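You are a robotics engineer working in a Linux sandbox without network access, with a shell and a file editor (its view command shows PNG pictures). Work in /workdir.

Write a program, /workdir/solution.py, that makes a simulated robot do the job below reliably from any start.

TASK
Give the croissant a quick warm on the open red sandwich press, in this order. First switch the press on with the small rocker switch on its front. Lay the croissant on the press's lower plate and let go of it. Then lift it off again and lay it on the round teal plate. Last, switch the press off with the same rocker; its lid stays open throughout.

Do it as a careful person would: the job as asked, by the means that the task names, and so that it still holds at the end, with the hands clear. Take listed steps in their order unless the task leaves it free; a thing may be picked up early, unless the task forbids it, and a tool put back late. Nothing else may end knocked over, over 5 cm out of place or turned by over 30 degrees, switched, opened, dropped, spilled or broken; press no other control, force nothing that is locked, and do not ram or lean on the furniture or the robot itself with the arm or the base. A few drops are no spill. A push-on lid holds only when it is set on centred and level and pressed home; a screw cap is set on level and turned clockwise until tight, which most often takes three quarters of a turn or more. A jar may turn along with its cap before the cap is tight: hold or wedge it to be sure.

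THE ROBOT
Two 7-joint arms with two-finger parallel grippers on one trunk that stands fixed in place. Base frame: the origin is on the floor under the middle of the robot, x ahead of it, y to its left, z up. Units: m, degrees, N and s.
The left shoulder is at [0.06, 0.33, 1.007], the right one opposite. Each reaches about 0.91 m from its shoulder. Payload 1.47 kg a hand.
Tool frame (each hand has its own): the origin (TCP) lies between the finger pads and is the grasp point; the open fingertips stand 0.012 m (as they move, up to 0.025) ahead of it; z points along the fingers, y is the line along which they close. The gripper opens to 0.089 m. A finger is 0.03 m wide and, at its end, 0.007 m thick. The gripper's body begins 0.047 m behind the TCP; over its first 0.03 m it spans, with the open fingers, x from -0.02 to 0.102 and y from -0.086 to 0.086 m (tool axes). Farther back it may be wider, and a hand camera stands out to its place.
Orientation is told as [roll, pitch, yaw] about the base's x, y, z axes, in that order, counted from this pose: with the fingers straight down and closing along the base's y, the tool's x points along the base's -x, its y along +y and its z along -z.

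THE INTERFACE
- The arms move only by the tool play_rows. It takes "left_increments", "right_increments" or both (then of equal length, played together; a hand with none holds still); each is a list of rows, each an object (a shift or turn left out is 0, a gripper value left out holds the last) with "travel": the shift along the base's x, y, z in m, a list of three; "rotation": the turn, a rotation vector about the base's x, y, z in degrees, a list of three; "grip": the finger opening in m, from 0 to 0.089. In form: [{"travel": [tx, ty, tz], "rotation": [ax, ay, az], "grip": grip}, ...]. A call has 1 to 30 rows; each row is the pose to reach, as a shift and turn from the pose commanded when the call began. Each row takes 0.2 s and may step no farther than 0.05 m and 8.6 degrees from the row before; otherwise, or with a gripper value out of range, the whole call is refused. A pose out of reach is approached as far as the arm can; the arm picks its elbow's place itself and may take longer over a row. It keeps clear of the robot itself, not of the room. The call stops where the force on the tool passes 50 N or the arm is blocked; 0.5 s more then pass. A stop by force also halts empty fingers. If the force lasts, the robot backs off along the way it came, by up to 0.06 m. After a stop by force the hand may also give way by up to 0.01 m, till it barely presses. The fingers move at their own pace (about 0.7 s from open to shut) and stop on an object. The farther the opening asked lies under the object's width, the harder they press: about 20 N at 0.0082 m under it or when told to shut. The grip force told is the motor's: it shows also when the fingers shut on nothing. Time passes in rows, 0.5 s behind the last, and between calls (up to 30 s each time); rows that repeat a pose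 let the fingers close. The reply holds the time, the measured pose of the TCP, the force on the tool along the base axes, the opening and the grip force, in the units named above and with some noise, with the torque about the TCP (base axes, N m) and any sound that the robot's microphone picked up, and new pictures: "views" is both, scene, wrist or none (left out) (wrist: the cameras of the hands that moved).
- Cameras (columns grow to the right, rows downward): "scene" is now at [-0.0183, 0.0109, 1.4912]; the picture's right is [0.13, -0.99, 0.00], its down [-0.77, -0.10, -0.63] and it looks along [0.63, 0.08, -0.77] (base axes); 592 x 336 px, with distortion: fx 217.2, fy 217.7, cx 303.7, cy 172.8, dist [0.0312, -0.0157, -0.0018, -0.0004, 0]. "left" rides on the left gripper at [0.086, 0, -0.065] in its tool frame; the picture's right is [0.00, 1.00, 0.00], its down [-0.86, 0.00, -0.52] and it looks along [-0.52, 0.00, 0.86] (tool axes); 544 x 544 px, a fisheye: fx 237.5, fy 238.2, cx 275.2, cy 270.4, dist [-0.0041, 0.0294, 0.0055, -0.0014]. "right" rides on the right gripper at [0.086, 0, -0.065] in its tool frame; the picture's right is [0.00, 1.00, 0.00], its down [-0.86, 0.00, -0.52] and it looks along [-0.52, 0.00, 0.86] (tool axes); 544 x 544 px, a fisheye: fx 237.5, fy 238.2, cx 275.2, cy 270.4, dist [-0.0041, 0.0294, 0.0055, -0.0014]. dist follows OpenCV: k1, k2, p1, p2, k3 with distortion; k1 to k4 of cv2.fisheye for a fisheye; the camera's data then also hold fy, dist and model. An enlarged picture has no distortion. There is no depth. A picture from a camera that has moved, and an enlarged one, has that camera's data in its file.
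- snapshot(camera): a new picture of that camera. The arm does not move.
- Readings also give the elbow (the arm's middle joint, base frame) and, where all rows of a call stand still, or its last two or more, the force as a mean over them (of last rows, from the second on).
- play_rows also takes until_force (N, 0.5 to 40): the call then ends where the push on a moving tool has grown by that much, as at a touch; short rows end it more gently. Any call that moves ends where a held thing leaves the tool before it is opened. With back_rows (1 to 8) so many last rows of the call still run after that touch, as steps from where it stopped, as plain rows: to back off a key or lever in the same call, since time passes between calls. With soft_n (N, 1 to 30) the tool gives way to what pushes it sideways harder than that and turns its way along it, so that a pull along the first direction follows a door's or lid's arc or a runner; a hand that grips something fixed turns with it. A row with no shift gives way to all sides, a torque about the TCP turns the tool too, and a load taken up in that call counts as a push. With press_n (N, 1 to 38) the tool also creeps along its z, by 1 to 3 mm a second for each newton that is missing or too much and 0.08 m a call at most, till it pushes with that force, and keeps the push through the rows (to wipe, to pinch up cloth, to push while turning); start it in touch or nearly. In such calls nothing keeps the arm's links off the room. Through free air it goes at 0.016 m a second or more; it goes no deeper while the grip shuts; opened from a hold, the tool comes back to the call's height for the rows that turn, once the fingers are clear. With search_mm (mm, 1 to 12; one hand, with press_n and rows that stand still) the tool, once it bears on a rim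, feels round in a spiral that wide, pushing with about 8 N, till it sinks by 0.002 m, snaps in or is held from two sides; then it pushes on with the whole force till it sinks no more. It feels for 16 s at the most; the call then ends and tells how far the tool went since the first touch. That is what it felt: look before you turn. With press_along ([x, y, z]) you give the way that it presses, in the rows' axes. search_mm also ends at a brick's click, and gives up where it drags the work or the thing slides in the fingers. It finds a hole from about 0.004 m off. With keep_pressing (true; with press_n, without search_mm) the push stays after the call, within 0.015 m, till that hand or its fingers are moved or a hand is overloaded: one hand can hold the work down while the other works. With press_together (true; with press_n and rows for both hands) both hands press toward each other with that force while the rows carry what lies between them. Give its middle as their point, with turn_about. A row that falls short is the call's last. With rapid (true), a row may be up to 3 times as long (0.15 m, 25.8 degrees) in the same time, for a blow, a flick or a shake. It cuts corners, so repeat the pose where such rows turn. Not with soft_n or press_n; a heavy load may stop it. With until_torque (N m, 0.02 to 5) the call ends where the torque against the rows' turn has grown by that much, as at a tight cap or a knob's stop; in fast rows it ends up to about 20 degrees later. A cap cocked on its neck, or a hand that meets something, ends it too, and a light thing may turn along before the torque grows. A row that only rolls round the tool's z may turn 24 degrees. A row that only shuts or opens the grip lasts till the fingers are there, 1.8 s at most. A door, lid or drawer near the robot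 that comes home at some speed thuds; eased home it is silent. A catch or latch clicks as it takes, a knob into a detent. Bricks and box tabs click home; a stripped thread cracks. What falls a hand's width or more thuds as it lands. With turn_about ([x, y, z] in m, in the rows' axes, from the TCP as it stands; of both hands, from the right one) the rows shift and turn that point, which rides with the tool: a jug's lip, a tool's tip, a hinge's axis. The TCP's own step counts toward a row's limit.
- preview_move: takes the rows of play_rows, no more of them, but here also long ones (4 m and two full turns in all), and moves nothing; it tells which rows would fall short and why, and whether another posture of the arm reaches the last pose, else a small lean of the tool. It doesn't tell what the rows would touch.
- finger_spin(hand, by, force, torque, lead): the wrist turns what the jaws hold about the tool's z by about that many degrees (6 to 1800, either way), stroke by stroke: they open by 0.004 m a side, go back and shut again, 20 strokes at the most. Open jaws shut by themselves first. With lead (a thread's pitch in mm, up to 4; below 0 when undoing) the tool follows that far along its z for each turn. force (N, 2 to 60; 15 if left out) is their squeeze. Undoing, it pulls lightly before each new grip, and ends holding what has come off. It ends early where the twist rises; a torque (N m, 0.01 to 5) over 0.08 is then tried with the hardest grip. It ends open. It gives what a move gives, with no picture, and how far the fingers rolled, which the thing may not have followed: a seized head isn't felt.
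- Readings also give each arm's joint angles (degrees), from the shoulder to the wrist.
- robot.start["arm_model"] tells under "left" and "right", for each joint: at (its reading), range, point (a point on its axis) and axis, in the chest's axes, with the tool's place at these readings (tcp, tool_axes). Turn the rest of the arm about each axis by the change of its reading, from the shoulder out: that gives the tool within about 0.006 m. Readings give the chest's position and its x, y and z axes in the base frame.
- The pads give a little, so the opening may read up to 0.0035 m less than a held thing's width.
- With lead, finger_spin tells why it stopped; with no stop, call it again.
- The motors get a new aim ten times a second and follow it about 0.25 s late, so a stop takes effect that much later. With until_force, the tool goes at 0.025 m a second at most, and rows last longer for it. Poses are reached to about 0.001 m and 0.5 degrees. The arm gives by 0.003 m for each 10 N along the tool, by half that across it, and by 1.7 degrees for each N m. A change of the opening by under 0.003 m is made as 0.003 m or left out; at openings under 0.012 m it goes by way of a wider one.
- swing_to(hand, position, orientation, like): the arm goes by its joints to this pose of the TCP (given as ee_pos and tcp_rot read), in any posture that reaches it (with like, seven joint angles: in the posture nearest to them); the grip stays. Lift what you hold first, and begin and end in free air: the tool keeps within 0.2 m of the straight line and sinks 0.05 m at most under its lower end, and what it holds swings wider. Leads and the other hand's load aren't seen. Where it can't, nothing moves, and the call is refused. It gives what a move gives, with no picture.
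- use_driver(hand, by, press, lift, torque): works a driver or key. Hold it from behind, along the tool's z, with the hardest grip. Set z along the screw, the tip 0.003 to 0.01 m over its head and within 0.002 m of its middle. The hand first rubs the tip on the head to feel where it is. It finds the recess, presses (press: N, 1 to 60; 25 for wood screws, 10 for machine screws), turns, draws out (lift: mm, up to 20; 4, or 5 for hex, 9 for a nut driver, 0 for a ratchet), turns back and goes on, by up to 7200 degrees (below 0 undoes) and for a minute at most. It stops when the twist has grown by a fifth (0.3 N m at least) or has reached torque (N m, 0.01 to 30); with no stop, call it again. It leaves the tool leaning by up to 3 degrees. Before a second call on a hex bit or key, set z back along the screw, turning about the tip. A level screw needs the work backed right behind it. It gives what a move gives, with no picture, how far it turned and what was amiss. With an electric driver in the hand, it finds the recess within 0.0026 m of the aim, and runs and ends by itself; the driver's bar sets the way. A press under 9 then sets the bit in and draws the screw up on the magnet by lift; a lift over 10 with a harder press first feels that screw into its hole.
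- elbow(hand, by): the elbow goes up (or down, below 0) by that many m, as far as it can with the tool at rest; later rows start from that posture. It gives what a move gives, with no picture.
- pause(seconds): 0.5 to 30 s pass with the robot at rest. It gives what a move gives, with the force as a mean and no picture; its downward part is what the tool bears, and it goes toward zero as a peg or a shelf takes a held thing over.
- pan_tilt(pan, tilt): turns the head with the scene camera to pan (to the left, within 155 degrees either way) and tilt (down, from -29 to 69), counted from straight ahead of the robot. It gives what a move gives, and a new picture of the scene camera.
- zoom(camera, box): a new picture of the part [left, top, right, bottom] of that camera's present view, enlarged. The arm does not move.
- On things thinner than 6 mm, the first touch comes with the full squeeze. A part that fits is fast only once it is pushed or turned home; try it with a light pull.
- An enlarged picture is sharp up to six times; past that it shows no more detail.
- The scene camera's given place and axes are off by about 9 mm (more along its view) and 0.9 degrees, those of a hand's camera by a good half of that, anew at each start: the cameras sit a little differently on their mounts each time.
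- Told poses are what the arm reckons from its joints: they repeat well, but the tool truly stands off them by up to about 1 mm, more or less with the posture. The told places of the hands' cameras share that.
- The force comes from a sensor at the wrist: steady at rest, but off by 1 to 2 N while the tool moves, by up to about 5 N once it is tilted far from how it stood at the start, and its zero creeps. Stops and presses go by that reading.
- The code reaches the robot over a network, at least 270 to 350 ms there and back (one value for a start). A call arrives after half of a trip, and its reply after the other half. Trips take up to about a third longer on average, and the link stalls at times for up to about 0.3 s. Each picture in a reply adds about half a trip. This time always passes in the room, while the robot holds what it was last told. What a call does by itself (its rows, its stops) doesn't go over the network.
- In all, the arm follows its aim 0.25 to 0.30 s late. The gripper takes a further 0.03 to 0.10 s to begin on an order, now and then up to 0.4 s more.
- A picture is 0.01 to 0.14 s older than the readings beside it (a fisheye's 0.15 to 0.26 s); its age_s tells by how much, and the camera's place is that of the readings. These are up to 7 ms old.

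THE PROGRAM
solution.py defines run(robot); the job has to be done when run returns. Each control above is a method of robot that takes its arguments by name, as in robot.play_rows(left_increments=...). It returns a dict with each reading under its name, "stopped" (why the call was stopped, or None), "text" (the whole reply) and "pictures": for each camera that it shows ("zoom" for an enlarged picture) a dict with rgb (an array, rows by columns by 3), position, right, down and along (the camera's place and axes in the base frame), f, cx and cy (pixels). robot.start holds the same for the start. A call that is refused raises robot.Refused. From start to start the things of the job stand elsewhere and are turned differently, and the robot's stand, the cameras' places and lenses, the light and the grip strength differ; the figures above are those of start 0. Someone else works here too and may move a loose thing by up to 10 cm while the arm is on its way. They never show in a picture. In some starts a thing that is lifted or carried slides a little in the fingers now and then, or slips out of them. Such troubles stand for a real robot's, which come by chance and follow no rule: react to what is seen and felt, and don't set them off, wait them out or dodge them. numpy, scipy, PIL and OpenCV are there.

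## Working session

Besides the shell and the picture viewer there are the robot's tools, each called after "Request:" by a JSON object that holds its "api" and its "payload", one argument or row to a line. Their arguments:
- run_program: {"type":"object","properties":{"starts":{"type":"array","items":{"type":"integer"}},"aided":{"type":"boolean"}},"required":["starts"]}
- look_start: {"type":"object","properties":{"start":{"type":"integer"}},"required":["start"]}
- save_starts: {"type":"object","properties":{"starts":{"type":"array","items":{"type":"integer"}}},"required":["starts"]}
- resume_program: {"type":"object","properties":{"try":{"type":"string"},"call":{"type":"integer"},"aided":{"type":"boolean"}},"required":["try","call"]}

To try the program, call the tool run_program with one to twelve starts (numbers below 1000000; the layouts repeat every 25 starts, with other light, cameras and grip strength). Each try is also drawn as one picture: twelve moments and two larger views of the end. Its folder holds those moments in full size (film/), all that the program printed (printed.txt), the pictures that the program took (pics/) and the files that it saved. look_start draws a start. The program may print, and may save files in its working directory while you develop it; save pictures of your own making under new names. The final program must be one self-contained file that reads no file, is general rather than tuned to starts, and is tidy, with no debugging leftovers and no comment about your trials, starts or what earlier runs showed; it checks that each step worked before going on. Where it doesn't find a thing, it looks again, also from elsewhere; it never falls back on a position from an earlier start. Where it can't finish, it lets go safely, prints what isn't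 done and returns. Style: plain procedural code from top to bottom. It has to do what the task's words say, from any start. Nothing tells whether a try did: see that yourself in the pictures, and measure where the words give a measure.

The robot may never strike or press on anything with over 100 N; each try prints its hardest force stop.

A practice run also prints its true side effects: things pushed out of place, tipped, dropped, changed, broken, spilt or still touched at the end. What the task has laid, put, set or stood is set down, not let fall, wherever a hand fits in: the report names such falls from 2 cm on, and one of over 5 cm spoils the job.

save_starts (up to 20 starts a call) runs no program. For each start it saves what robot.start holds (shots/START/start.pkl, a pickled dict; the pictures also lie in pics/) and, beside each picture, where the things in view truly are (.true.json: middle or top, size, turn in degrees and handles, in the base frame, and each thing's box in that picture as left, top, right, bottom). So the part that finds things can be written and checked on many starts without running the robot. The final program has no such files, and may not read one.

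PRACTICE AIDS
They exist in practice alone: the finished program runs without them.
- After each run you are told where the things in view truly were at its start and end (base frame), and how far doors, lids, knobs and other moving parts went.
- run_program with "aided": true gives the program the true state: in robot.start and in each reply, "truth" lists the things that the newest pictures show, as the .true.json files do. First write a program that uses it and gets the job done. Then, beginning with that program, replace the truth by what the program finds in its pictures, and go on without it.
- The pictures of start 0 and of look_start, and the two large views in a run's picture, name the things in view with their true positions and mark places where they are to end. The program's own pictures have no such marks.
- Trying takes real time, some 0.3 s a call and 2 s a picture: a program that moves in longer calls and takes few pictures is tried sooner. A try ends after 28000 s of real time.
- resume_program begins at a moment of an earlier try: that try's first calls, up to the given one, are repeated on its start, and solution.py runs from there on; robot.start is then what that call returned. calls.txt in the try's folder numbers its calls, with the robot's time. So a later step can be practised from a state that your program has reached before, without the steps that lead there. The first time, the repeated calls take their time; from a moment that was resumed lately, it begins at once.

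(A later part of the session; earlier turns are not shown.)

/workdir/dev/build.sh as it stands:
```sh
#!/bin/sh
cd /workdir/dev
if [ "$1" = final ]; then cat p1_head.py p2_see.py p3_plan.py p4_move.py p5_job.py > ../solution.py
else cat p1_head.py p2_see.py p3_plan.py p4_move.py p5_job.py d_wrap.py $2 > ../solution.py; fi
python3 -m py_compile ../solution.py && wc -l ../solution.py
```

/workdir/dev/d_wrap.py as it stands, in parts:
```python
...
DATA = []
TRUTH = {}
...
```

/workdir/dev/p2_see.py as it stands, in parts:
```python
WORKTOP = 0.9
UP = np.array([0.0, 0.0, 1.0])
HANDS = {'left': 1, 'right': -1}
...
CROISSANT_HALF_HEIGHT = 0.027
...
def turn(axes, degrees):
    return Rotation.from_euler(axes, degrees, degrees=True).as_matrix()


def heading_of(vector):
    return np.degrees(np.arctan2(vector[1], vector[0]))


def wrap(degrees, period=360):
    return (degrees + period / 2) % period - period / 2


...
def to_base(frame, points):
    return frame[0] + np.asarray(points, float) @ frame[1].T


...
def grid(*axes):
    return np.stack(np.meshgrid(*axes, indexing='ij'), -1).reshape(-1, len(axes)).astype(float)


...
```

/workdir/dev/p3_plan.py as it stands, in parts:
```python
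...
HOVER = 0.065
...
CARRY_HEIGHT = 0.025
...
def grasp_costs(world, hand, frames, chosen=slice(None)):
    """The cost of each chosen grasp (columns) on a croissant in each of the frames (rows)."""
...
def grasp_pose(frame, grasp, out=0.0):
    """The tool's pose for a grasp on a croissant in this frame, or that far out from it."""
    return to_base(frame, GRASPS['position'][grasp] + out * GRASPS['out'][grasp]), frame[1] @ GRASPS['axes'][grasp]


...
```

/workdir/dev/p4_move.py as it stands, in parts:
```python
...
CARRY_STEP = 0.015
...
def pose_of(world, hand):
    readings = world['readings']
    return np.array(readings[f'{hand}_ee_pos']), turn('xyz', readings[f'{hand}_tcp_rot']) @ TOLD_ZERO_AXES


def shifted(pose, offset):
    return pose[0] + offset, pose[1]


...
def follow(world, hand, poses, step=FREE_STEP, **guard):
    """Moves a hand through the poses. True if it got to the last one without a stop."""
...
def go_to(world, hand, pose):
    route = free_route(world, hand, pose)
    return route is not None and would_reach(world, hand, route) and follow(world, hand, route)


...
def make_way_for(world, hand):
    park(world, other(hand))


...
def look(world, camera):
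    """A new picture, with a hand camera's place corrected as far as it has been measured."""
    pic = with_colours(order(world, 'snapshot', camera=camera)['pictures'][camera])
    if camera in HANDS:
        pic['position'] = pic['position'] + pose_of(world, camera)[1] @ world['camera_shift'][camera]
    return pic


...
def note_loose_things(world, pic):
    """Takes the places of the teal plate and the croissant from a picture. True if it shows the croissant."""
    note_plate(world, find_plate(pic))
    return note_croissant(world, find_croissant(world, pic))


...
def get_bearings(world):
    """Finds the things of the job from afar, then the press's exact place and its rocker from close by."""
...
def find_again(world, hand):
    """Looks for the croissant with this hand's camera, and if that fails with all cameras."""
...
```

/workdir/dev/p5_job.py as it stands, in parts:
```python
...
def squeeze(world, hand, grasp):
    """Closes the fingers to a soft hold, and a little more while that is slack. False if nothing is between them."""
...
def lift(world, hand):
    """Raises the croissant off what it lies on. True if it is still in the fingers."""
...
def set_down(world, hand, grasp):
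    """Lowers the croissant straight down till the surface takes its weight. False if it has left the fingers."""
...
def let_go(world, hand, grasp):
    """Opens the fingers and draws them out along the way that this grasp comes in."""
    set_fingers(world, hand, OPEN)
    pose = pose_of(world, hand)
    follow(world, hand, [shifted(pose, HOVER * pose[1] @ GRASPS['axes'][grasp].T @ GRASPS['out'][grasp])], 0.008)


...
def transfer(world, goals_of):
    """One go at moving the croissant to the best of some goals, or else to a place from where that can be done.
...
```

Request:
{"api": "resume_program", "payload": {
  "try": "025_start213",
  "call": 39,
  "aided": true
}}

```text
start 213: the program crashed; ended at 91 s after 12 calls; force stops 0; side effects: treat croissant is still touched; picture: runs/026_start213/film.png
truly, at the start (base frame, m): sandwich press switch middle [0.699, -0.11, 0.928], turned to -7.0 degrees (shut -7.0, open 7.0); croissant middle [0.845, -0.322, 0.927], turned -82.0 degrees; second sandwich press plate top [0.819, 0.0, 0.958], turned -90.0 degrees; teal plate middle [0.593, 0.28, 0.908], turned 101.0 degrees
truly, at the end (base frame, m): sandwich press switch middle [0.699, -0.11, 0.927], turned to 7.0 degrees (shut -7.0, open 7.0); croissant middle [0.847, -0.322, 0.927], turned -78.0 degrees; second sandwich press plate top [0.819, 0.0, 0.958], turned -90.0 degrees; teal plate middle [0.593, 0.28, 0.908], turned 101.0 degrees; sandwich press cord middle [1.04, -0.135, 0.928]; sandwich press plug middle [1.087, -0.2, 1.06], turned -90.0 degrees; sandwich press middle [0.836, 0.0, 0.934], turned -90.0 degrees; mini oven door middle [0.697, -0.611, 1.043], turned to -0.0 degrees (shut 0.0, open 88.0); sandwich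 press plate middle [0.999, 0.0, 1.106], turned to 100.0 degrees (shut 0.0, open 100.0); toaster browning dial middle [0.671, 0.47, 0.938], turned to 100.0 degrees (shut 0.0, open 250.0); utensil drawer middle [0.676, -0.65, 0.71], slid to 0.0 (shut 0.0, open 0.42)
truly, parts that move: sandwich press switch turns from -7 (shut) to 7 (open) degrees: -7 at the start, -7 to 7 on the way, 7 at the end; toaster browning dial turns from 0 (shut) to 250 (open) degrees: 100 at the start, 100 to 100 on the way, 100 at the end; mini oven door turns from 0 (shut) to 88 (open) degrees: -0 at the start, -0 to -0 on the way, -0 at the end; toaster lever slides from 0 (shut) to 76 (open) mm: -0 at the start, -0 to -0 on the way, -0 at the end; sandwich press plate turns from 0 (shut) to 100 (open) degrees: 100 at the start, 100 to 100 on the way, 100 at the end; utensil drawer slides from 0 (shut) to 420 (open) mm: 0 at the start, 0 to 0 on the way, 0 at the end
start 76.0 [0.8399, -0.3143, 0.9384] [0.1, -0.2, 0.5] [0.05, 0.04, 0.0] 0.0887 0.1 None ([0.845, -0.322, 0.927], -82.0, 0)
0.075 77.3 [0.84, -0.3143, 0.9384] [0.4, -0.6, 0.0] [0.08, 0.04, 0.01] 0.0748 0.1 None ([0.845, -0.322, 0.927], -82.0, 0)
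  p 78.6 [0.84, -0.3143, 0.9385] [0.1, -0.6, -0.2] [0.06, -0.01, 0.02] 0.0748 0.0 None ([0.845, -0.322, 0.927], -82.0, 0)
0.069 79.6 [0.8399, -0.3144, 0.9384] [0.0, -0.5, 0.0] [0.05, 0.0, 0.02] 0.0687 0.0 None ([0.845, -0.322, 0.927], -82.0, 0)
  p 80.9 [0.8399, -0.3144, 0.9384] [0.1, -0.9, 0.0] [0.1, 0.03, 0.03] 0.0687 0.2 None ([0.845, -0.322, 0.927], -82.0, 0)
0.065 82.5 [0.8399, -0.3143, 0.9384] [0.1, -0.6, -0.1] [0.06, 0.03, 0.01] 0.0653 1.3 None ([0.847, -0.321, 0.927], -81.0, 0)
  p 83.9 [0.8399, -0.3143, 0.9384] [0.3, -0.4, 0.0] [0.06, 0.04, 0.01] 0.0653 0.8 None ([0.847, -0.321, 0.927], -81.0, 0)
0.061 85.7 [0.8399, -0.3141, 0.938] [0.2, -0.2, -0.3] [0.05, 0.04, 0.0] 0.0615 0.8 stopped in row 1 (right hand): the held thing left the tool; the commanded pose is now the measured one ([0.847, -0.321, 0.927], -79.0, 1)
  p 87.0 [0.8399, -0.3141, 0.938] [0.2, -0.3, 0.1] [0.06, 0.02, 0.03] 0.0615 0.7 None ([0.847, -0.321, 0.927], -79.0, 1)
0.0565 89.0 [0.8397, -0.3141, 0.9375] [-0.2, -0.7, -0.1] [0.07, -0.02, 0.04] 0.0589 6.0 stopped in row 1 (right hand): the held thing left the tool; the commanded pose is now the measured one ([0.847, -0.322, 0.927], -78.0, 2)
  p 90.3 [0.8396, -0.314, 0.9379] [-0.1, -0.3, 0.8] [0.07, -0.02, 0.02] 0.0568 2.4 None ([0.847, -0.322, 0.927], -78.0, 2)
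Traceback (most recent call last):
  File "solution.py", line 854, in run
    r = order(world, 'snapshot', camera='right'); show('pic', r)
                                                  ~~~~^^^^^^^^^^
  File "solution.py", line 849, in show
    print(tag, r['time_s'], r['right_ee_pos'], r['right_contact_force'], r['right_ft_torque'], r['right_gripper_width'], r['right_gripper_force'], r['stopped'], c and (c[0]['centre'], c[0]['yaw'], c[0].get('tilt')))
               ~^^^^^^^^^^
KeyError: 'time_s'
```

```bash
cd /workdir/dev && cat > x8.py <<'EOF'

# test only: sweep of grasps on the worktop
import zlib
GG = grid([0, 180], [0, 15, 25, 35, 42, 49, 55], [-27, -20, -10, 0, 10, 20, 27], [-20, -10, 0, 10, 20])
def _run(robot):
    world = {'robot': robot, 'readings': robot.start, 'camera_shift': {hand: np.zeros(3) for hand in HANDS},
             'press': None, 'rocker': None, 'plate': None, 'croissant': None, 'neighbours': [], 'views': [],
             'setbacks': {hand: [] for hand in HANDS}}
    rng = np.random.default_rng(zlib.crc32(robot.start['pictures']['scene']['rgb'].tobytes()))
    get_bearings(world)
    home = to_base(world['press'], [-0.225, -0.17, WORKTOP + CROISSANT_HALF_HEIGHT])
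    def goals(w):
        return [(home, turn('z', h)) for h in (5, 185)], np.zeros(2)
    for _ in range(3):
        transfer(world, goals)
        if np.linalg.norm(world['croissant'][0] - home) < 0.02: break
    hand = 'right'
    make_way_for(world, hand)
    out = open('sweep.txt', 'w')
    combos = grid([15, 35, 49], [-27, -20, -10, 0, 10, 20, 27], [-20, -10, 0, 10, 20])
    combos = [c for c in combos if 1.5 * (c[1] / 27) ** 2 + 2.5 * (c[2] / 20) ** 2 < 3]
    for c in [combos[i] for i in rng.permutation(len(combos))[:NTRIALS]]:
        end = 0 if world['croissant'][1][0, 0] > 0 else 180
        grasp = int(np.nonzero((GG == [end, *c]).all(axis=1))[0][0])
        if np.isinf(grasp_costs(world, hand, [world['croissant']], [grasp])[0, 0]):
            print(c, 'infeasible', file=out); continue
        if not go_to(world, hand, grasp_pose(world['croissant'], grasp, HOVER)):
            print(c, 'nogo', file=out); continue
        note_loose_things(world, look(world, hand))
        follow(world, hand, [grasp_pose(world['croissant'], grasp, 0.02)], 0.006)
        follow(world, hand, [grasp_pose(world['croissant'], grasp)], 0.003, until_force=2.5)
        def state():
            t = TRUTH['croissant']; p = pose_of(world, hand); r = world['readings']
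            return np.array([*((t['centre'] - p[0]) * 1000), wrap(t['yaw'] - heading_of(p[1][:, 0] + p[1][:, 2]), 180), t.get('tilt', 0), r['right_gripper_width'] * 1000, r['right_gripper_force'], r['right_contact_force'][2]])
        s0 = state(); yaw0 = TRUTH['croissant']['yaw']
        n0 = len(open('log.txt').read())
        ok = squeeze(world, hand, grasp); s1 = state()
        fs = re.findall(r' w [0-9.]+ ([0-9.]+)', open('log.txt').read()[n0:])
        ok2 = lift(world, hand); s2 = state()
        goal = (home, turn('z', 5 + end + wrap(-(s2[3] - s0[3]), 180) * 0))
        if ok2: follow(world, hand, [shifted(pose_of(world, hand), np.array([0, -0.07, 0.01])), shifted(grasp_pose(goal, grasp), CARRY_HEIGHT * UP)], CARRY_STEP)
        s3 = state()
        ok3 = set_down(world, hand, grasp)
        let_go(world, hand, grasp)
        print(c.astype(int), f'yaw{yaw0:.0f} t{s0[4]:.0f}', 'f', *fs, f'{s1[6]:.1f} {s2[6]:.1f} {s3[6]:.1f} w{s1[5]:.1f} Fz{s1[7]:.1f}', 'dz', *[int(round(s[2] - s0[2])) for s in (s1, s2, s3)], 'dyaw', *[int(round(s[3] - s0[3])) for s in (s1, s3)], f't{s3[4]:.0f}', 'OK' if ok and ok2 and ok3 else f'FAIL {ok} {ok2} {ok3}', file=out); out.flush()
        if not find_again(world, hand): break
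    DATA.clear()
import re
NTRIALS = 45
EOF
./build.sh dev x8.py
```

```text
1253 ../solution.py
```

Request:
{"api": "run_program", "payload": {
  "starts": [0,1,2,4],
  "aided": true
}}

```text
start 0: the program ran to its end; ended at 1273 s after 709 calls; force stops 0; side effects: none; picture: runs/027_start0/film.png
truly, at the start (base frame, m): sandwich press switch middle [0.699, -0.11, 0.928], turned to -7.0 degrees (shut -7.0, open 7.0); croissant middle [0.568, -0.267, 0.927], turned -62.0 degrees; second sandwich press plate top [0.819, 0.0, 0.958], turned -90.0 degrees; teal plate middle [0.695, 0.272, 0.908], turned -5.0 degrees; mini oven door middle [0.697, -0.611, 1.043], turned to -0.0 degrees (shut 0.0, open 88.0); mini oven temperature dial middle [0.683, -0.831, 1.092], turned to -0.0 degrees (shut 0.0, open 270.0); mini oven timer dial middle [0.683, -0.831, 0.994], turned to 0.0 degrees (shut 0.0, open 270.0)
truly, at the end (base frame, m): sandwich press switch middle [0.699, -0.11, 0.928], turned to -7.0 degrees (shut -7.0, open 7.0); croissant middle [0.589, -0.167, 0.932], turned 9.0 degrees; second sandwich press plate top [0.819, 0.0, 0.958], turned -90.0 degrees; teal plate middle [0.695, 0.272, 0.908], turned -5.0 degrees; sandwich press middle [0.836, 0.0, 0.934], turned -90.0 degrees; toaster browning dial middle [0.671, 0.47, 0.938], turned to 100.0 degrees (shut 0.0, open 250.0)
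truly, parts that move: sandwich press switch turns from -7 (shut) to 7 (open) degrees: -7 at the start, -7 to -7 on the way, -7 at the end; mini oven door turns from 0 (shut) to 88 (open) degrees: -0 at the start, -0 to -0 on the way, -0 at the end; mini oven temperature dial turns from 0 (shut) to 270 (open) degrees: -0 at the start, -0 to -0 on the way, -0 at the end; mini oven timer dial turns from 0 (shut) to 270 (open) degrees: 0 at the start, 0 to 0 on the way, 0 at the end; toaster browning dial turns from 0 (shut) to 250 (open) degrees: 100 at the start, 100 to 100 on the way, 100 at the end; toaster cancel button slides from 0 (shut) to 2 (open) mm: -0 at the start, -0 to -0 on the way, -0 at the end; toaster lever slides from 0 (shut) to 76 (open) mm: -0 at the start, -0 to -0 on the way, -0 at the end; sandwich press plate turns from 0 (shut) to 100 (open) degrees: 100 at the start, 100 to 100 on the way, 100 at the end

start 1: the program ran to its end; ended at 1052 s after 518 calls; force stops 0; side effects: none; picture: runs/027_start1/film.png
truly, at the start (base frame, m): sandwich press switch middle [0.699, -0.16, 0.928], turned to -7.0 degrees (shut -7.0, open 7.0); croissant middle [0.795, -0.418, 0.927], turned 19.0 degrees; second sandwich press plate top [0.819, -0.05, 0.958], turned -90.0 degrees; teal plate middle [0.708, 0.237, 0.908], turned 10.0 degrees
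truly, at the end (base frame, m): sandwich press switch middle [0.699, -0.16, 0.928], turned to -7.0 degrees (shut -7.0, open 7.0); croissant middle [0.591, -0.221, 0.927], turned 6.0 degrees; second sandwich press plate top [0.819, -0.05, 0.958], turned -90.0 degrees; teal plate middle [0.708, 0.237, 0.908], turned 10.0 degrees; sandwich press middle [0.836, -0.05, 0.934], turned -90.0 degrees; toaster browning dial middle [0.671, 0.42, 0.938], turned to 100.0 degrees (shut 0.0, open 250.0); toaster cancel button middle [0.675, 0.48, 0.938], slid to -0.0 (shut 0.0, open 0.002); mini oven door middle [0.697, -0.661, 1.043], turned to -0.0 degrees (shut 0.0, open 88.0); toaster lever middle [0.781, 0.45, 1.026], slid to -0.0 (shut 0.0, open 0.076)
truly, parts that move: sandwich press switch turns from -7 (shut) to 7 (open) degrees: -7 at the start, -7 to -7 on the way, -7 at the end; toaster browning dial turns from 0 (shut) to 250 (open) degrees: 100 at the start, 100 to 100 on the way, 100 at the end; toaster lever slides from 0 (shut) to 76 (open) mm: -0 at the start, -0 to -0 on the way, -0 at the end; mini oven door turns from 0 (shut) to 88 (open) degrees: -0 at the start, -0 to -0 on the way, -0 at the end; toaster cancel button slides from 0 (shut) to 2 (open) mm: -0 at the start, -0 to -0 on the way, -0 at the end; sandwich press plate turns from 0 (shut) to 100 (open) degrees: 100 at the start, 100 to 100 on the way, 100 at the end; utensil drawer slides from 0 (shut) to 420 (open) mm: 0 at the start, 0 to 0 on the way, 0 at the end

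start 2: the program ran to its end; ended at 1097 s after 548 calls; force stops 0; side effects: none; picture: runs/027_start2/film.png
truly, at the start (base frame, m): sandwich press switch middle [0.699, -0.16, 0.928], turned to -7.0 degrees (shut -7.0, open 7.0); croissant middle [0.595, -0.414, 0.927], turned 10.0 degrees; second sandwich press plate top [0.819, -0.05, 0.958], turned -90.0 degrees; teal plate middle [0.796, 0.243, 0.908], turned -99.0 degrees
truly, at the end (base frame, m): sandwich press switch middle [0.699, -0.16, 0.928], turned to -7.0 degrees (shut -7.0, open 7.0); croissant middle [0.594, -0.218, 0.927], turned 4.0 degrees; second sandwich press plate top [0.819, -0.05, 0.958], turned -90.0 degrees; teal plate middle [0.796, 0.243, 0.908], turned -99.0 degrees; sandwich press middle [0.836, -0.05, 0.934], turned -90.0 degrees; toaster browning dial middle [0.671, 0.42, 0.938], turned to 100.0 degrees (shut 0.0, open 250.0); toaster cancel button middle [0.675, 0.48, 0.938], slid to -0.0 (shut 0.0, open 0.002); toaster lever middle [0.781, 0.45, 1.026], slid to -0.0 (shut 0.0, open 0.076)
truly, parts that move: sandwich press switch turns from -7 (shut) to 7 (open) degrees: -7 at the start, -7 to -7 on the way, -7 at the end; toaster browning dial turns from 0 (shut) to 250 (open) degrees: 100 at the start, 100 to 100 on the way, 100 at the end; toaster cancel button slides from 0 (shut) to 2 (open) mm: -0 at the start, -0 to -0 on the way, -0 at the end; toaster lever slides from 0 (shut) to 76 (open) mm: -0 at the start, -0 to -0 on the way, -0 at the end; mini oven door turns from 0 (shut) to 88 (open) degrees: -0 at the start, -0 to -0 on the way, -0 at the end; sandwich press plate turns from 0 (shut) to 100 (open) degrees: 100 at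 the start, 100 to 100 on the way, 100 at the end; utensil drawer slides from 0 (shut) to 420 (open) mm: 0 at the start, 0 to 0 on the way, 0 at the end

start 4: the program ran to its end; ended at 1063 s after 535 calls; force stops 0; side effects: none; picture: runs/027_start4/film.png
truly, at the start (base frame, m): sandwich press switch middle [0.699, -0.16, 0.928], turned to -7.0 degrees (shut -7.0, open 7.0); croissant middle [0.845, -0.263, 0.927], turned 1.0 degrees; second sandwich press plate top [0.819, -0.05, 0.958], turned -90.0 degrees; teal plate middle [0.777, 0.244, 0.908], turned -173.0 degrees
truly, at the end (base frame, m): sandwich press switch middle [0.699, -0.16, 0.928], turned to -7.0 degrees (shut -7.0, open 7.0); croissant middle [0.591, -0.222, 0.927], turned 3.0 degrees; second sandwich press plate top [0.819, -0.05, 0.958], turned -90.0 degrees; teal plate middle [0.777, 0.244, 0.908], turned -173.0 degrees; sandwich press middle [0.836, -0.05, 0.934], turned -90.0 degrees; toaster browning dial middle [0.671, 0.42, 0.938], turned to 100.0 degrees (shut 0.0, open 250.0); toaster cancel button middle [0.675, 0.48, 0.938], slid to -0.0 (shut 0.0, open 0.002); toaster lever middle [0.781, 0.45, 1.026], slid to -0.0 (shut 0.0, open 0.076); sandwich press plate middle [0.999, -0.05, 1.106], turned to 100.0 degrees (shut 0.0, open 100.0)
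truly, parts that move: sandwich press switch turns from -7 (shut) to 7 (open) degrees: -7 at the start, -7 to -7 on the way, -7 at the end; toaster browning dial turns from 0 (shut) to 250 (open) degrees: 100 at the start, 100 to 100 on the way, 100 at the end; toaster cancel button slides from 0 (shut) to 2 (open) mm: -0 at the start, -0 to -0 on the way, -0 at the end; toaster lever slides from 0 (shut) to 76 (open) mm: -0 at the start, -0 to -0 on the way, -0 at the end; mini oven door turns from 0 (shut) to 88 (open) degrees: -0 at the start, -0 to -0 on the way, -0 at the end; sandwich press plate turns from 0 (shut) to 100 (open) degrees: 100 at the start, 100 to 100 on the way, 100 at the end
```

```bash
cd /workdir/runs && for s in 0 1 2 4; do grep -c . 027_start$s/sweep.txt; done; cat 027_start*/sweep.txt | grep -c infeasible; cat 027_start*/sweep.txt | grep -v infeasible | sed -E 's/\[ */[/; s/ +/ /g' | sort -t'[' -k2 | awk '{print}' | cut -c1-110 | head -150
```

```text
45
45
45
45
26
[15 -10 -10] yaw-1 t31 f 3.5 2.4 2.3 2.4 w57.6 Fz0.7 dz 0 1 1 dyaw -1 -2 t28 OK
[15 -10 -10] yaw14 t107 f 1.1 2.1 3.3 3.4 2.1 1.4 w51.7 Fz2.0 dz -1 -4 -5 dyaw -1 -4 t100 OK
[15 -10 -10] yaw4 t0 f 6.0 3.7 3.3 2.9 w58.5 Fz2.8 dz -1 0 0 dyaw 0 0 t0 OK
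[15 -10 -20] yaw5 t107 f 1.7 2.8 2.2 0.4 0.4 w55.2 Fz1.3 dz 0 -5 -5 dyaw 0 -4 t101 FAIL True False False
[15 -10 0] yaw-3 t31 f 2.3 2.1 1.8 1.9 w56.3 Fz0.7 dz 0 0 1 dyaw 0 1 t28 OK
[15 -10 0] yaw1 t0 f 3.7 3.0 2.7 2.7 w57.6 Fz2.0 dz -1 -1 -1 dyaw 0 0 t0 OK
[15 -10 0] yaw3 t0 f 2.8 2.6 2.4 1.9 w57.3 Fz1.4 dz -1 0 -1 dyaw 0 0 t2 OK
[15 -10 10] yaw1 t0 f 3.9 4.0 2.9 4.1 w57.3 Fz1.9 dz -1 -1 -1 dyaw 1 1 t0 OK
[15 -10 10] yaw5 t0 f 3.6 3.6 2.7 3.1 w58.5 Fz2.3 dz -1 0 -1 dyaw 1 1 t1 OK
[15 -20 -10] yaw5 t0 f 3.2 2.7 2.9 2.2 w57.6 Fz0.4 dz 0 -1 -1 dyaw -2 -2 t2 OK
[15 -20 -10] yaw5 t107 f 0.1 1.1 1.6 0.9 1.1 1.8 w51.2 Fz0.6 dz 0 -1 -1 dyaw -4 -4 t110 FAIL False True True
[15 -20 0] yaw1 t73 f 1.1 2.0 2.9 3.1 3.0 2.7 w51.2 Fz0.5 dz 0 0 -1 dyaw 0 1 t79 OK
[15 -20 0] yaw10 t0 f 2.2 3.9 3.3 3.1 1.5 w54.0 Fz0.6 dz -1 -2 -28 dyaw -1 1 t14 FAIL True True False
[15 -20 10] yaw6 t0 f 2.8 2.9 3.4 2.5 w57.6 Fz2.3 dz 0 -1 -1 dyaw 1 2 t3 OK
[15 -20 10] yaw9 t73 f 1.6 2.9 2.2 2.5 1.6 w54.0 Fz0.6 dz -1 -1 -1 dyaw 5 5 t79 OK
[15 -27 -10] yaw2 t73 f 2.5 2.2 0.6 0.6 w56.8 Fz0.4 dz 0 -2 -2 dyaw -9 -9 t83 FAIL True False False
[15 -27 -10] yaw7 t0 f 3.2 3.8 3.4 3.0 w57.9 Fz1.4 dz -1 -1 -1 dyaw -1 -1 t3 OK
[15 -27 0] yaw-5 t107 f 0.4 0.9 1.8 1.6 1.2 1.9 w50.8 Fz0.2 dz 0 -2 -2 dyaw 1 1 t116 OK
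[15 -27 10] yaw15 t0 f 2.8 3.1 3.2 3.3 w58.5 Fz1.1 dz -1 -2 -1 dyaw 0 1 t3 OK
[15 -27 10] yaw5 t0 f 3.0 2.9 3.0 3.0 w57.3 Fz1.4 dz -1 -1 -1 dyaw 0 0 t3 OK
[15 0 -10] yaw-2 t107 f 1.5 3.7 2.9 2.2 0.2 w54.5 Fz1.8 dz -1 -1 -30 dyaw -1 -10 t96 FAIL True True False
[15 0 -10] yaw7 t0 f 4.0 3.8 3.9 4.0 w58.8 Fz3.3 dz -2 -5 -5 dyaw -1 -2 t21 OK
[15 0 -20] yaw-7 t73 f 2.4 3.3 2.7 1.9 1.5 w56.0 Fz1.5 dz -1 -1 -4 dyaw -3 -3 t76 OK
[15 0 -20] yaw16 t0 f 7.3 5.4 3.9 4.0 w60.9 Fz3.6 dz -2 -3 -2 dyaw -3 -3 t0 OK
[15 0 -20] yaw5 t0 f 7.2 3.7 3.2 4.1 w59.6 Fz1.5 dz -1 -2 -2 dyaw -5 -6 t0 OK
[15 0 0] yaw-19 t0 f 3.1 3.1 3.3 2.6 w57.2 Fz1.9 dz -1 -1 -1 dyaw 0 0 t0 OK
[15 0 0] yaw1 t73 f 0.7 2.3 2.9 3.0 2.8 3.0 w51.2 Fz2.5 dz -1 -1 -1 dyaw 1 1 t73 OK
[15 0 0] yaw6 t0 f 2.9 3.6 2.5 2.8 w57.3 Fz1.9 dz -1 -1 -1 dyaw 0 -1 t1 OK
[15 0 10] yaw-28 t107 f 1.0 3.5 2.1 0.8 0.8 w54.5 Fz2.0 dz 0 -22 -22 dyaw 1 10 t90 FAIL True False False
[15 0 10] yaw5 t0 f 4.6 4.3 4.2 3.9 w58.1 Fz2.8 dz -2 -2 -1 dyaw 0 0 t0 OK
[15 0 20] yaw5 t0 f 7.4 4.9 4.1 4.3 w60.9 Fz3.5 dz -2 -3 -2 dyaw 1 2 t0 OK
[15 10 -10] yaw3 t0 f 2.7 3.9 0.5 0.5 w58.5 Fz2.3 dz 0 -23 -23 dyaw -1 -5 t3 FAIL True False False
[15 10 -10] yaw4 t0 f 3.3 3.2 2.3 2.2 w58.0 Fz1.5 dz 0 -1 -1 dyaw -2 -2 t4 OK
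[15 10 -20] yaw11 t73 f 1.4 1.8 2.8 2.6 1.7 2.4 w53.2 Fz2.1 dz -1 -3 -3 dyaw -2 -4 t80 OK
[15 10 -20] yaw4 t0 f 6.6 3.8 1.1 2.2 w60.0 Fz2.8 dz -1 -4 -4 dyaw -3 -7 t5 OK
[15 10 -20] yaw5 t0 f 6.5 4.0 2.5 2.3 w59.6 Fz1.9 dz -2 -3 -3 dyaw -4 -7 t3 OK
[15 10 -20] yaw5 t31 f 4.5 2.9 2.3 3.0 w59.2 Fz2.1 dz 0 0 0 dyaw -6 -6 t31 OK
[15 10 0] yaw-2 t0 f 3.5 2.9 2.7 2.7 w57.3 Fz2.4 dz -1 -1 -1 dyaw -1 0 t0 OK
[15 10 0] yaw4 t0 f 2.9 2.4 1.4 2.3 w57.0 Fz2.2 dz -1 -1 -1 dyaw 0 0 t1 OK
[15 10 0] yaw5 t0 f 2.5 2.3 2.0 2.2 w56.9 Fz1.2 dz 0 0 -1 dyaw -1 -1 t1 OK
[15 10 10] yaw-14 t73 f 1.4 2.5 3.1 2.7 1.5 1.1 w51.9 Fz2.7 dz 0 -3 -3 dyaw 1 4 t80 OK
[15 10 10] yaw0 t0 f 4.0 6.8 1.3 1.8 w58.9 Fz-0.5 dz 0 -4 -4 dyaw 2 7 t7 OK
[15 10 10] yaw7 t0 f 2.3 2.8 3.3 3.1 w58.1 Fz0.1 dz 0 0 0 dyaw 2 2 t1 OK
[15 10 20] yaw1 t31 f 4.6 3.3 2.7 2.5 w59.2 Fz1.9 dz -1 -1 -1 dyaw 0 0 t30 OK
[15 10 20] yaw14 t73 f 1.5 1.8 3.1 2.2 2.0 1.6 w53.6 Fz0.9 dz -1 -4 -4 dyaw 0 3 t78 OK
[15 20 -10] yaw2 t73 f 0.5 1.7 1.7 1.4 1.4 1.7 w51.2 Fz0.9 dz -1 -2 -2 dyaw -4 -4 t70 OK
[15 20 -10] yaw4 t0 f 12.4 2.1 2.4 2.3 w57.2 Fz0.5 dz 0 0 0 dyaw -3 -4 t2 OK
[15 20 -10] yaw5 t0 f 2.9 2.4 3.1 2.4 w57.6 Fz0.7 dz -1 -1 -2 dyaw 0 -1 t2 OK
[15 20 -10] yaw5 t0 f 3.7 2.7 2.9 1.9 w57.7 Fz2.7 dz -1 -1 -1 dyaw -1 -2 t3 OK
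[15 20 0] yaw4 t0 f 2.1 3.6 3.6 4.3 3.7 w53.3 Fz3.0 dz 0 -1 -1 dyaw -1 0 t3 OK
[15 20 0] yaw42 t107 f 1.5 2.0 3.2 3.1 3.1 2.9 w50.8 Fz0.4 dz -1 0 0 dyaw 0 -1 t101 OK
[15 20 10] yaw15 t0 f 2.4 2.6 2.4 1.6 w57.9 Fz2.9 dz 0 0 -3 dyaw 2 4 t3 OK
[15 20 10] yaw5 t0 f 2.1 2.2 2.6 2.2 w57.0 Fz2.6 dz 0 0 -1 dyaw 2 2 t2 OK
[15 20 10] yaw6 t107 f 1.4 3.3 2.8 2.7 2.7 w51.7 Fz0.9 dz -1 -1 -1 dyaw 7 8 t101 OK
[15 27 -10] yaw15 t107 f 1.6 2.1 2.7 2.0 w58.0 Fz0.4 dz -1 -1 -2 dyaw -3 -4 t101 FAIL True True False
[15 27 0] yaw-4 t0 f 3.3 2.4 2.0 2.5 w56.9 Fz0.1 dz -1 -2 -1 dyaw 0 0 t2 OK
[15 27 0] yaw17 t0 f 3.5 2.9 2.7 2.7 w57.3 Fz2.5 dz -1 0 0 dyaw -1 -1 t2 OK
[15 27 0] yaw7 t0 f 3.6 2.8 2.8 2.3 w57.3 Fz2.0 dz -1 -1 -2 dyaw -1 -1 t4 OK
[15 27 10] yaw-2 t107 f 0.3 2.0 3.5 2.8 2.8 2.3 w51.2 Fz0.3 dz -1 -1 0 dyaw 8 9 t93 OK
[15 27 10] yaw4 t0 f 3.1 3.3 3.2 3.5 w57.7 Fz1.9 dz -1 -1 -1 dyaw 1 1 t3 OK
[15. -10. -20.] nogo
[35 -10 -10] yaw8 t0 f 4.5 3.7 3.3 2.8 w58.5 Fz2.4 dz -1 -1 -1 dyaw -2 -2 t0 OK
[35 -10 -20] yaw17 t73 f 2.6 3.2 2.8 2.1 2.1 w55.6 Fz1.2 dz -1 -1 -1 dyaw -3 -4 t73 OK
[35 -10 -20] yaw6 t0 f 6.6 4.0 3.4 0.0 w60.0 Fz2.1 dz 0 0 -24 dyaw -5 -28 t31 FAIL True True False
[35 -10 0] yaw-3 t0 f 3.6 2.9 3.3 3.0 w57.0 Fz-0.7 dz 0 1 1 dyaw 0 -1 t1 OK
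[35 -10 0] yaw5 t31 f 2.9 3.9 3.8 3.8 3.4 w54.4 Fz0.3 dz 0 -1 -1 dyaw 0 0 t29 OK
[35 -10 10] yaw1 t107 f 0.6 1.1 3.5 2.9 2.2 1.8 w51.2 Fz0.8 dz 0 -1 -27 dyaw 2 8 t124 OK
[35 -10 10] yaw4 t0 f 3.5 3.8 3.3 3.0 w57.3 Fz-0.3 dz 0 0 -1 dyaw 2 4 t1 OK
[35 -10 20] yaw15 t0 f 3.2 3.9 3.4 2.2 2.3 w56.0 Fz0.7 dz 1 -2 -2 dyaw 12 14 t6 OK
[35 -10 20] yaw5 t107 f 1.0 2.1 3.4 2.2 1.4 2.1 w53.2 Fz0.4 dz -1 -4 -4 dyaw 1 3 t103 OK
[35 -20 -10] yaw8 t0 f 0.3 2.4 2.5 1.1 w57.2 Fz0.9 dz 0 -11 -11 dyaw -4 -3 t14 OK
[35 -20 0] yaw6 t0 f 2.7 2.2 2.3 2.7 w56.7 Fz1.0 dz -1 -1 -1 dyaw 0 0 t2 OK
[35 0 -10] yaw5 t0 f 5.9 4.0 3.5 3.5 w58.8 Fz2.8 dz -1 -1 -1 dyaw -1 -1 t0 OK
[35 0 -20] yaw10 t31 f 8.6 2.8 2.5 2.8 w59.2 Fz0.1 dz 0 0 1 dyaw -11 -11 t31 OK
[35 0 -20] yaw7 t0 f 7.5 5.5 5.6 5.1 w59.6 Fz1.4 dz -1 -1 -1 dyaw -3 -3 t1 OK
[35 0 0] yaw-3 t0 f 4.4 3.7 2.8 1.1 w57.6 Fz3.0 dz 0 -1 -25 dyaw 0 -1 t1 FAIL True True False
[35 0 0] yaw5 t0 f 3.0 3.5 2.4 2.9 w57.3 Fz1.5 dz -1 -1 -1 dyaw -1 -1 t1 OK
[35 0 0] yaw5 t107 f 0.6 2.5 3.0 2.6 3.0 2.8 w51.2 Fz2.7 dz 0 -1 -1 dyaw 0 0 t107 OK
[35 0 0] yaw7 t0 f 3.3 3.0 3.0 2.8 w57.2 Fz1.7 dz -1 -1 -1 dyaw 0 -1 t1 OK
[35 0 10] yaw4 t0 f 5.8 3.7 3.1 3.5 w58.3 Fz2.3 dz -2 -2 -2 dyaw 1 1 t1 OK
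[35 0 10] yaw6 t0 f 3.7 4.2 3.8 3.9 w57.7 Fz2.7 dz -2 -2 -1 dyaw 1 1 t1 OK
[35 0 10] yaw7 t107 f 1.6 3.0 2.6 1.9 1.9 w54.5 Fz0.9 dz 0 -1 0 dyaw 1 2 t107 OK
[35 0 20] yaw1 t0 f 7.4 5.4 4.5 4.9 w60.9 Fz3.8 dz -2 -2 -2 dyaw 1 1 t1 OK
[35 0 20] yaw4 t0 f 8.0 5.1 4.4 4.4 w59.9 Fz2.2 dz -2 -2 -2 dyaw 2 3 t0 OK
[35 0 20] yaw5 t31 f 7.3 4.2 4.3 4.2 w59.9 Fz2.1 dz -2 -1 -1 dyaw 2 2 t31 OK
[35 0 20] yaw7 t107 f 2.2 3.4 4.1 3.2 3.5 0.0 w53.6 Fz1.1 dz 0 0 -29 dyaw 2 37 t107 FAIL True True False
[35 10 -10] yaw-10 t107 f 1.8 3.2 2.7 2.3 0.4 w54.7 Fz1.2 dz -1 -1 -29 dyaw 0 -27 t107 FAIL True True False
[35 10 -10] yaw7 t0 f 3.3 2.9 3.3 2.9 w58.5 Fz2.6 dz -1 0 -1 dyaw -1 -1 t1 OK
[35 10 -20] yaw-11 t73 f 1.7 2.0 2.0 1.3 2.0 1.5 w52.8 Fz0.0 dz 1 1 2 dyaw -4 -4 t78 OK
[35 10 -20] yaw9 t0 f 6.1 4.6 2.4 2.3 w59.2 Fz1.6 dz -2 -5 -5 dyaw -2 -6 t6 OK
[35 10 0] yaw7 t107 f 1.3 2.1 3.5 3.3 3.6 3.0 w51.2 Fz0.4 dz -1 -1 -1 dyaw 0 -1 t107 OK
[35 10 10] yaw-7 t31 f 3.7 4.3 3.2 0.3 w58.0 Fz1.9 dz 0 0 -30 dyaw 0 11 t31 FAIL True True False
[35 10 10] yaw3 t107 f 1.9 3.1 2.5 2.4 1.9 w54.5 Fz1.2 dz 0 -1 -1 dyaw 1 1 t108 OK
[35 10 10] yaw4 t0 f 3.9 9.7 3.9 3.6 w58.5 Fz-0.1 dz 1 1 0 dyaw 2 2 t1 OK
[35 10 20] yaw5 t0 f 3.8 2.5 3.0 2.1 w58.9 Fz2.2 dz 0 0 0 dyaw 4 4 t2 OK
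[35 10 20] yaw6 t0 f 4.8 4.1 2.0 1.9 w58.8 Fz2.8 dz -1 -4 -4 dyaw 4 10 t10 OK
[35 10 20] yaw7 t0 f 6.9 4.3 2.7 2.6 w60.0 Fz3.1 dz -1 -4 -4 dyaw 1 7 t14 OK
[35 20 -10] yaw10 t31 f 1.8 3.4 2.4 2.0 1.5 w54.0 Fz1.5 dz 0 -5 -5 dyaw -6 -8 t39 OK
[35 20 -10] yaw2 t0 f 7.9 3.2 2.5 3.0 w57.0 Fz0.4 dz -1 -2 -1 dyaw -1 -1 t2 OK
[35 20 -10] yaw5 t73 f 0.0 5.1 1.4 1.5 1.5 0.7 w51.2 Fz0.9 dz -1 -26 -26 dyaw -5 -19 t71 FAIL True True False
[35 20 0] yaw5 t0 f 2.4 4.5 4.0 3.7 4.2 w53.3 Fz0.0 dz 0 0 -1 dyaw -1 -1 t3 OK
[35 20 0] yaw5 t0 f 2.8 3.3 3.5 3.2 3.2 w54.9 Fz1.7 dz 0 0 0 dyaw -1 0 t2 OK
[35 20 0] yaw5 t31 f 1.9 2.8 2.7 1.7 2.1 w53.6 Fz1.2 dz 1 -3 -2 dyaw 1 0 t39 OK
[35 20 10] yaw-1 t0 f 2.8 3.3 3.1 3.1 3.4 w54.4 Fz-0.8 dz 0 0 0 dyaw 4 5 t3 OK
[49 -10 -10] yaw-18 t107 f 1.2 2.7 3.6 2.0 1.9 1.1 w51.7 Fz0.4 dz 0 -4 -4 dyaw -2 -5 t100 OK
[49 -10 -10] yaw3 t0 f 3.4 2.8 2.6 2.7 w57.3 Fz-1.4 dz -1 -1 0 dyaw -2 -2 t0 OK
[49 -10 -20] yaw-1 t0 f 4.2 2.6 2.0 0.7 w59.2 Fz1.5 dz -1 0 -27 dyaw -5 -24 t1 FAIL True True False
[49 -10 -20] yaw-22 t30 f 7.4 4.6 4.0 4.0 w60.3 Fz2.0 dz -1 -1 -1 dyaw 0 -1 t31 OK
[49 -10 -20] yaw16 t0 f 4.5 2.8 2.3 2.6 w59.6 Fz2.3 dz -1 -1 -1 dyaw -3 -3 t3 OK
[49 -10 -20] yaw5 t0 f 4.6 2.6 2.6 2.7 w58.8 Fz0.5 dz 0 0 0 dyaw -4 -4 t1 OK
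[49 -10 0] yaw1 t73 f 1.8 3.2 4.2 3.4 3.8 1.3 w50.8 Fz2.6 dz 0 0 -25 dyaw 0 2 t116 FAIL True True False
[49 -10 0] yaw13 t0 f 2.9 2.4 2.5 2.2 w56.9 Fz0.9 dz -1 0 0 dyaw -1 -1 t1 OK
[49 -10 0] yaw3 t0 f 3.5 3.0 2.3 2.8 w57.3 Fz0.9 dz 0 -1 0 dyaw 0 0 t2 OK
[49 -10 0] yaw4 t0 f 3.7 3.2 3.0 2.4 w57.6 Fz2.5 dz 0 0 0 dyaw -1 -1 t0 OK
[49 -10 10] yaw-10 t0 f 4.6 2.8 3.1 3.7 w57.9 Fz3.1 dz 0 -1 -1 dyaw 0 0 t2 OK
[49 -10 10] yaw16 t0 f 3.0 2.7 2.8 2.2 w57.6 Fz0.7 dz -1 -1 -1 dyaw 2 3 t1 OK
[49 -10 10] yaw5 t0 f 7.3 2.3 2.7 2.4 w57.3 Fz0.1 dz 0 0 0 dyaw 1 1 t1 OK
[49 -10 20] yaw-1 t0 f 2.8 5.4 3.4 3.5 2.6 w55.9 Fz-0.5 dz 0 0 0 dyaw 10 10 t1 OK
[49 -10 20] yaw22 t0 f 2.1 4.5 3.8 4.3 3.7 w55.6 Fz0.2 dz 0 -1 0 dyaw 11 11 t2 OK
[49 -10 20] yaw5 t0 f 2.3 4.8 3.7 4.3 4.2 w56.4 Fz0.9 dz 0 0 0 dyaw 10 11 t1 OK
[49 -10 20] yaw5 t0 f 3.4 4.3 2.9 3.6 3.1 w56.7 Fz3.3 dz 0 -1 -1 dyaw 9 9 t1 OK
[49 -20 -10] yaw3 t0 f 3.0 2.5 2.9 2.6 w57.7 Fz-0.4 dz 0 0 0 dyaw -1 -1 t2 OK
[49 -20 -10] yaw6 t107 f 0.4 0.8 2.3 1.6 2.1 1.6 w51.2 Fz0.3 dz 0 -1 0 dyaw -1 -1 t110 OK
[49 -20 0] yaw-2 t0 f 2.5 3.5 3.2 2.7 3.4 w54.4 Fz-1.3 dz -1 -1 -1 dyaw 0 0 t2 OK
[49 -20 0] yaw4 t0 f 1.5 3.5 3.9 4.1 3.9 w54.0 Fz0.0 dz 0 -1 -1 dyaw 1 1 t2 OK
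[49 -20 0] yaw5 t107 f 0.0 1.0 1.6 1.6 0.9 0.9 w50.0 Fz0.4 dz -1 -1 -1 dyaw 0 0 t108 FAIL True False False
[49 -20 0] yaw6 t0 f 3.0 2.6 2.8 2.0 w56.7 Fz0.4 dz 0 0 0 dyaw 1 0 t2 OK
[49 -20 10] yaw9 t0 f 2.9 2.8 2.8 2.3 w57.2 Fz-0.6 dz 0 0 0 dyaw 0 1 t2 OK
[49 0 -10] yaw2 t0 f 4.2 4.4 2.8 3.1 w58.4 Fz3.0 dz -1 -1 -1 dyaw -1 -3 t0 OK
[49 0 -10] yaw4 t0 f 4.0 3.5 2.9 3.7 w57.6 Fz1.6 dz -1 -1 -1 dyaw 0 -1 t0 OK
[49 0 -20] yaw3 t0 f 5.8 3.4 2.3 0.3 w60.0 Fz3.3 dz -1 -1 -26 dyaw -2 -15 t0 FAIL True True False
[49 0 -20] yaw5 t31 f 5.9 3.7 3.7 3.0 w59.6 Fz2.1 dz 0 -1 0 dyaw -2 -2 t31 OK
[49 0 -20] yaw6 t0 f 4.6 3.3 2.7 2.9 w59.6 Fz1.0 dz -1 -1 -1 dyaw -3 -3 t0 OK
[49 0 0] yaw4 t0 f 4.2 2.8 2.8 2.4 w57.9 Fz2.2 dz -1 -1 0 dyaw 0 -1 t0 OK
[49 0 0] yaw4 t31 f 3.2 2.8 2.9 2.5 w57.2 Fz1.8 dz 0 0 -7 dyaw 0 0 t25 OK
[49 0 0] yaw5 t0 f 3.3 2.9 2.5 3.1 w58.0 Fz2.5 dz 0 0 0 dyaw -1 -2 t0 OK
[49 0 0] yaw7 t0 f 2.6 3.0 2.5 2.8 w57.0 Fz2.1 dz -1 0 -1 dyaw -1 0 t0 OK
[49 0 10] yaw5 t0 f 3.9 3.1 2.7 3.3 w58.5 Fz3.4 dz -1 -1 0 dyaw 4 4 t0 OK
[49 0 20] yaw0 t107 f 3.2 3.6 2.3 2.1 1.8 w55.6 Fz0.1 dz 0 0 0 dyaw 2 2 t107 OK
[49 0 20] yaw5 t0 f 4.5 3.0 2.3 2.9 w59.2 Fz-0.9 dz 0 0 0 dyaw 10 11 t0 OK
[49 0 20] yaw5 t0 f 5.1 4.0 3.0 3.1 w60.0 Fz2.5 dz -1 -1 -1 dyaw 7 8 t0 OK
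[49 10 -10] yaw9 t0 f 2.9 2.1 1.8 1.5 w57.6 Fz1.0 dz 0 -2 -3 dyaw -4 -7 t7 OK
[49 10 -20] yaw3 t31 f 5.3 3.5 3.5 3.2 w59.2 Fz1.6 dz 0 0 0 dyaw 1 1 t30 OK
[49 10 -20] yaw6 t0 f 3.0 3.0 2.6 2.1 w58.8 Fz1.4 dz -1 0 0 dyaw 0 0 t1 OK
[49 10 0] yaw9 t0 f 2.9 2.5 2.4 2.5 w57.3 Fz0.7 dz 0 0 0 dyaw 2 1 t0 OK
[49 10 10] yaw16 t0 f 3.3 3.4 3.3 3.0 w57.3 Fz2.7 dz 0 1 1 dyaw 0 0 t1 OK
[49 10 10] yaw5 t0 f 3.7 2.8 2.7 3.3 w57.9 Fz2.7 dz 0 0 0 dyaw 1 1 t1 OK
[49 10 10] yaw7 t0 f 4.6 3.0 2.5 2.9 0.3 w54.4 Fz0.2 dz 1 1 -24 dyaw 8 32 t8 FAIL True True False
[49 20 -10] yaw0 t73 f 0.1 1.3 1.2 1.5 1.8 1.2 w51.2 Fz0.3 dz 0 0 -5 dyaw -4 -9 t70 FAIL True True False
[49 20 -10] yaw13 t0 f 4.3 2.5 2.6 2.6 w57.9 Fz1.5 dz 0 -1 -1 dyaw -1 -1 t2 OK
```

```bash
cd /workdir/runs && for s in 0 1 2 4; do echo "== $s: $(grep -c OK 027_start$s/sweep.txt) ok; side-lying: $(grep -cE ' t(73|107) f' 027_start$s/sweep.txt)"; grep -n FAIL 027_start$s/sweep.txt | sed -E 's/\[ */[/; s/ +/ /g' | cut -c1-110; done; cat 027_start*/printed.txt; grep -c "dent" 027_start*/printed.txt
```

```text
== 0: 30 ok; side-lying: 38
5:[15 -27 -10] yaw2 t73 f 2.5 2.2 0.6 0.6 w56.8 Fz0.4 dz 0 -2 -2 dyaw -9 -9 t83 FAIL True False False
13:[35 20 -10] yaw5 t73 f 0.0 5.1 1.4 1.5 1.5 0.7 w51.2 Fz0.9 dz -1 -26 -26 dyaw -5 -19 t71 FAIL True True Fal
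18:[49 20 -10] yaw0 t73 f 0.1 1.3 1.2 1.5 1.8 1.2 w51.2 Fz0.3 dz 0 0 -5 dyaw -4 -9 t70 FAIL True True False
21:[49 -10 0] yaw1 t73 f 1.8 3.2 4.2 3.4 3.8 1.3 w50.8 Fz2.6 dz 0 0 -25 dyaw 0 2 t116 FAIL True True False
24:[15 -20 -10] yaw5 t107 f 0.1 1.1 1.6 0.9 1.1 1.8 w51.2 Fz0.6 dz 0 -1 -1 dyaw -4 -4 t110 FAIL False True Tru
25:[15 0 -10] yaw-2 t107 f 1.5 3.7 2.9 2.2 0.2 w54.5 Fz1.8 dz -1 -1 -30 dyaw -1 -10 t96 FAIL True True False
26:[35 10 -10] yaw-10 t107 f 1.8 3.2 2.7 2.3 0.4 w54.7 Fz1.2 dz -1 -1 -29 dyaw 0 -27 t107 FAIL True True False
27:[15 0 10] yaw-28 t107 f 1.0 3.5 2.1 0.8 0.8 w54.5 Fz2.0 dz 0 -22 -22 dyaw 1 10 t90 FAIL True False False
30:[15 27 -10] yaw15 t107 f 1.6 2.1 2.7 2.0 w58.0 Fz0.4 dz -1 -1 -2 dyaw -3 -4 t101 FAIL True True False
33:[49 -20 0] yaw5 t107 f 0.0 1.0 1.6 1.6 0.9 0.9 w50.0 Fz0.4 dz -1 -1 -1 dyaw 0 0 t108 FAIL True False False
36:[35 0 20] yaw7 t107 f 2.2 3.4 4.1 3.2 3.5 0.0 w53.6 Fz1.1 dz 0 0 -29 dyaw 2 37 t107 FAIL True True False
39:[15 -10 -20] yaw5 t107 f 1.7 2.8 2.2 0.4 0.4 w55.2 Fz1.3 dz 0 -5 -5 dyaw 0 -4 t101 FAIL True False False
== 1: 36 ok; side-lying: 0
== 2: 33 ok; side-lying: 0
8:[35 10 10] yaw-7 t31 f 3.7 4.3 3.2 0.3 w58.0 Fz1.9 dz 0 0 -30 dyaw 0 11 t31 FAIL True True False
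17:[49 10 10] yaw7 t0 f 4.6 3.0 2.5 2.9 0.3 w54.4 Fz0.2 dz 1 1 -24 dyaw 8 32 t8 FAIL True True False
19:[15 -20 0] yaw10 t0 f 2.2 3.9 3.3 3.1 1.5 w54.0 Fz0.6 dz -1 -2 -28 dyaw -1 1 t14 FAIL True True False
37:[49 -10 -20] yaw-1 t0 f 4.2 2.6 2.0 0.7 w59.2 Fz1.5 dz -1 0 -27 dyaw -5 -24 t1 FAIL True True False
== 4: 34 ok; side-lying: 0
1:[35 -10 -20] yaw6 t0 f 6.6 4.0 3.4 0.0 w60.0 Fz2.1 dz 0 0 -24 dyaw -5 -28 t31 FAIL True True False
8:[15 10 -10] yaw3 t0 f 2.7 3.9 0.5 0.5 w58.5 Fz2.3 dz 0 -23 -23 dyaw -1 -5 t3 FAIL True False False
29:[35 0 0] yaw-3 t0 f 4.4 3.7 2.8 1.1 w57.6 Fz3.0 dz 0 -1 -25 dyaw 0 -1 t1 FAIL True True False
34:[49 0 -20] yaw3 t0 f 5.8 3.4 2.3 0.3 w60.0 Fz3.3 dz -1 -1 -26 dyaw -2 -15 t0 FAIL True True False
027_start0/printed.txt:0
027_start1/printed.txt:0
027_start2/printed.txt:0
027_start4/printed.txt:0
```

```bash
cd /workdir/runs && ls 027_start2; grep -rilE "dent|squash|crush|spoil" --include=*.txt --include=*.json . | head; ls | sed 's/_start.*//' | uniq -c | tr '\n' ' '; for s in 2 4; do echo == $s; sed -E 's/\[ */[/; s/ +/ /g' 027_start$s/sweep.txt | grep -v infeas | awk '{print}' | grep -oE "^\[[^]]*\]|dz [-0-9 ]+|FAIL" | tr '\n' ' ' | sed 's/ \[/\n[/g' | awk '{n=NF; if ($0 ~ /FAIL/) n=NF-1; if ($n<-2) print NR": "$0}'; done
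```

```text
calls.txt
data.pkl
film
film.png
log.txt
pics
printed.txt
solution.py
sweep.txt
      1 003       1 004       1 005       2 006       8 007       1 008       1 009       4 010       1 011       1 012       3 013       1 014       1 015       1 016       1 017      12 018      10 019       1 020       1 021       1 022       6 023       4 024       7 025       1 026       4 027 == 2
7: [35 10 10] dz 0 0 -30  FAIL
8: [35 20 -10] dz 0 -5 -5 
13: [49 0 0] dz 0 0 -7 
15: [49 10 10] dz 1 1 -24  FAIL
17: [15 -20 0] dz -1 -2 -28  FAIL
21: [49 10 -10] dz 0 -2 -3 
31: [35 -20 -10] dz 0 -11 -11 
32: [49 -10 -20] dz -1 0 -27  FAIL
37: [15 10 10] dz 0 -4 -4 
== 4
1: [35 -10 -20] dz 0 0 -24  FAIL
8: [15 10 -10] dz 0 -23 -23  FAIL
22: [15 10 -20] dz -1 -4 -4 
23: [35 0 0] dz 0 -1 -25  FAIL
25: [35 10 20] dz -1 -4 -4 
27: [49 0 -20] dz -1 -1 -26  FAIL
29: [15 0 -10] dz -2 -5 -5 
32: [15 20 10] dz 0 0 -3 
```

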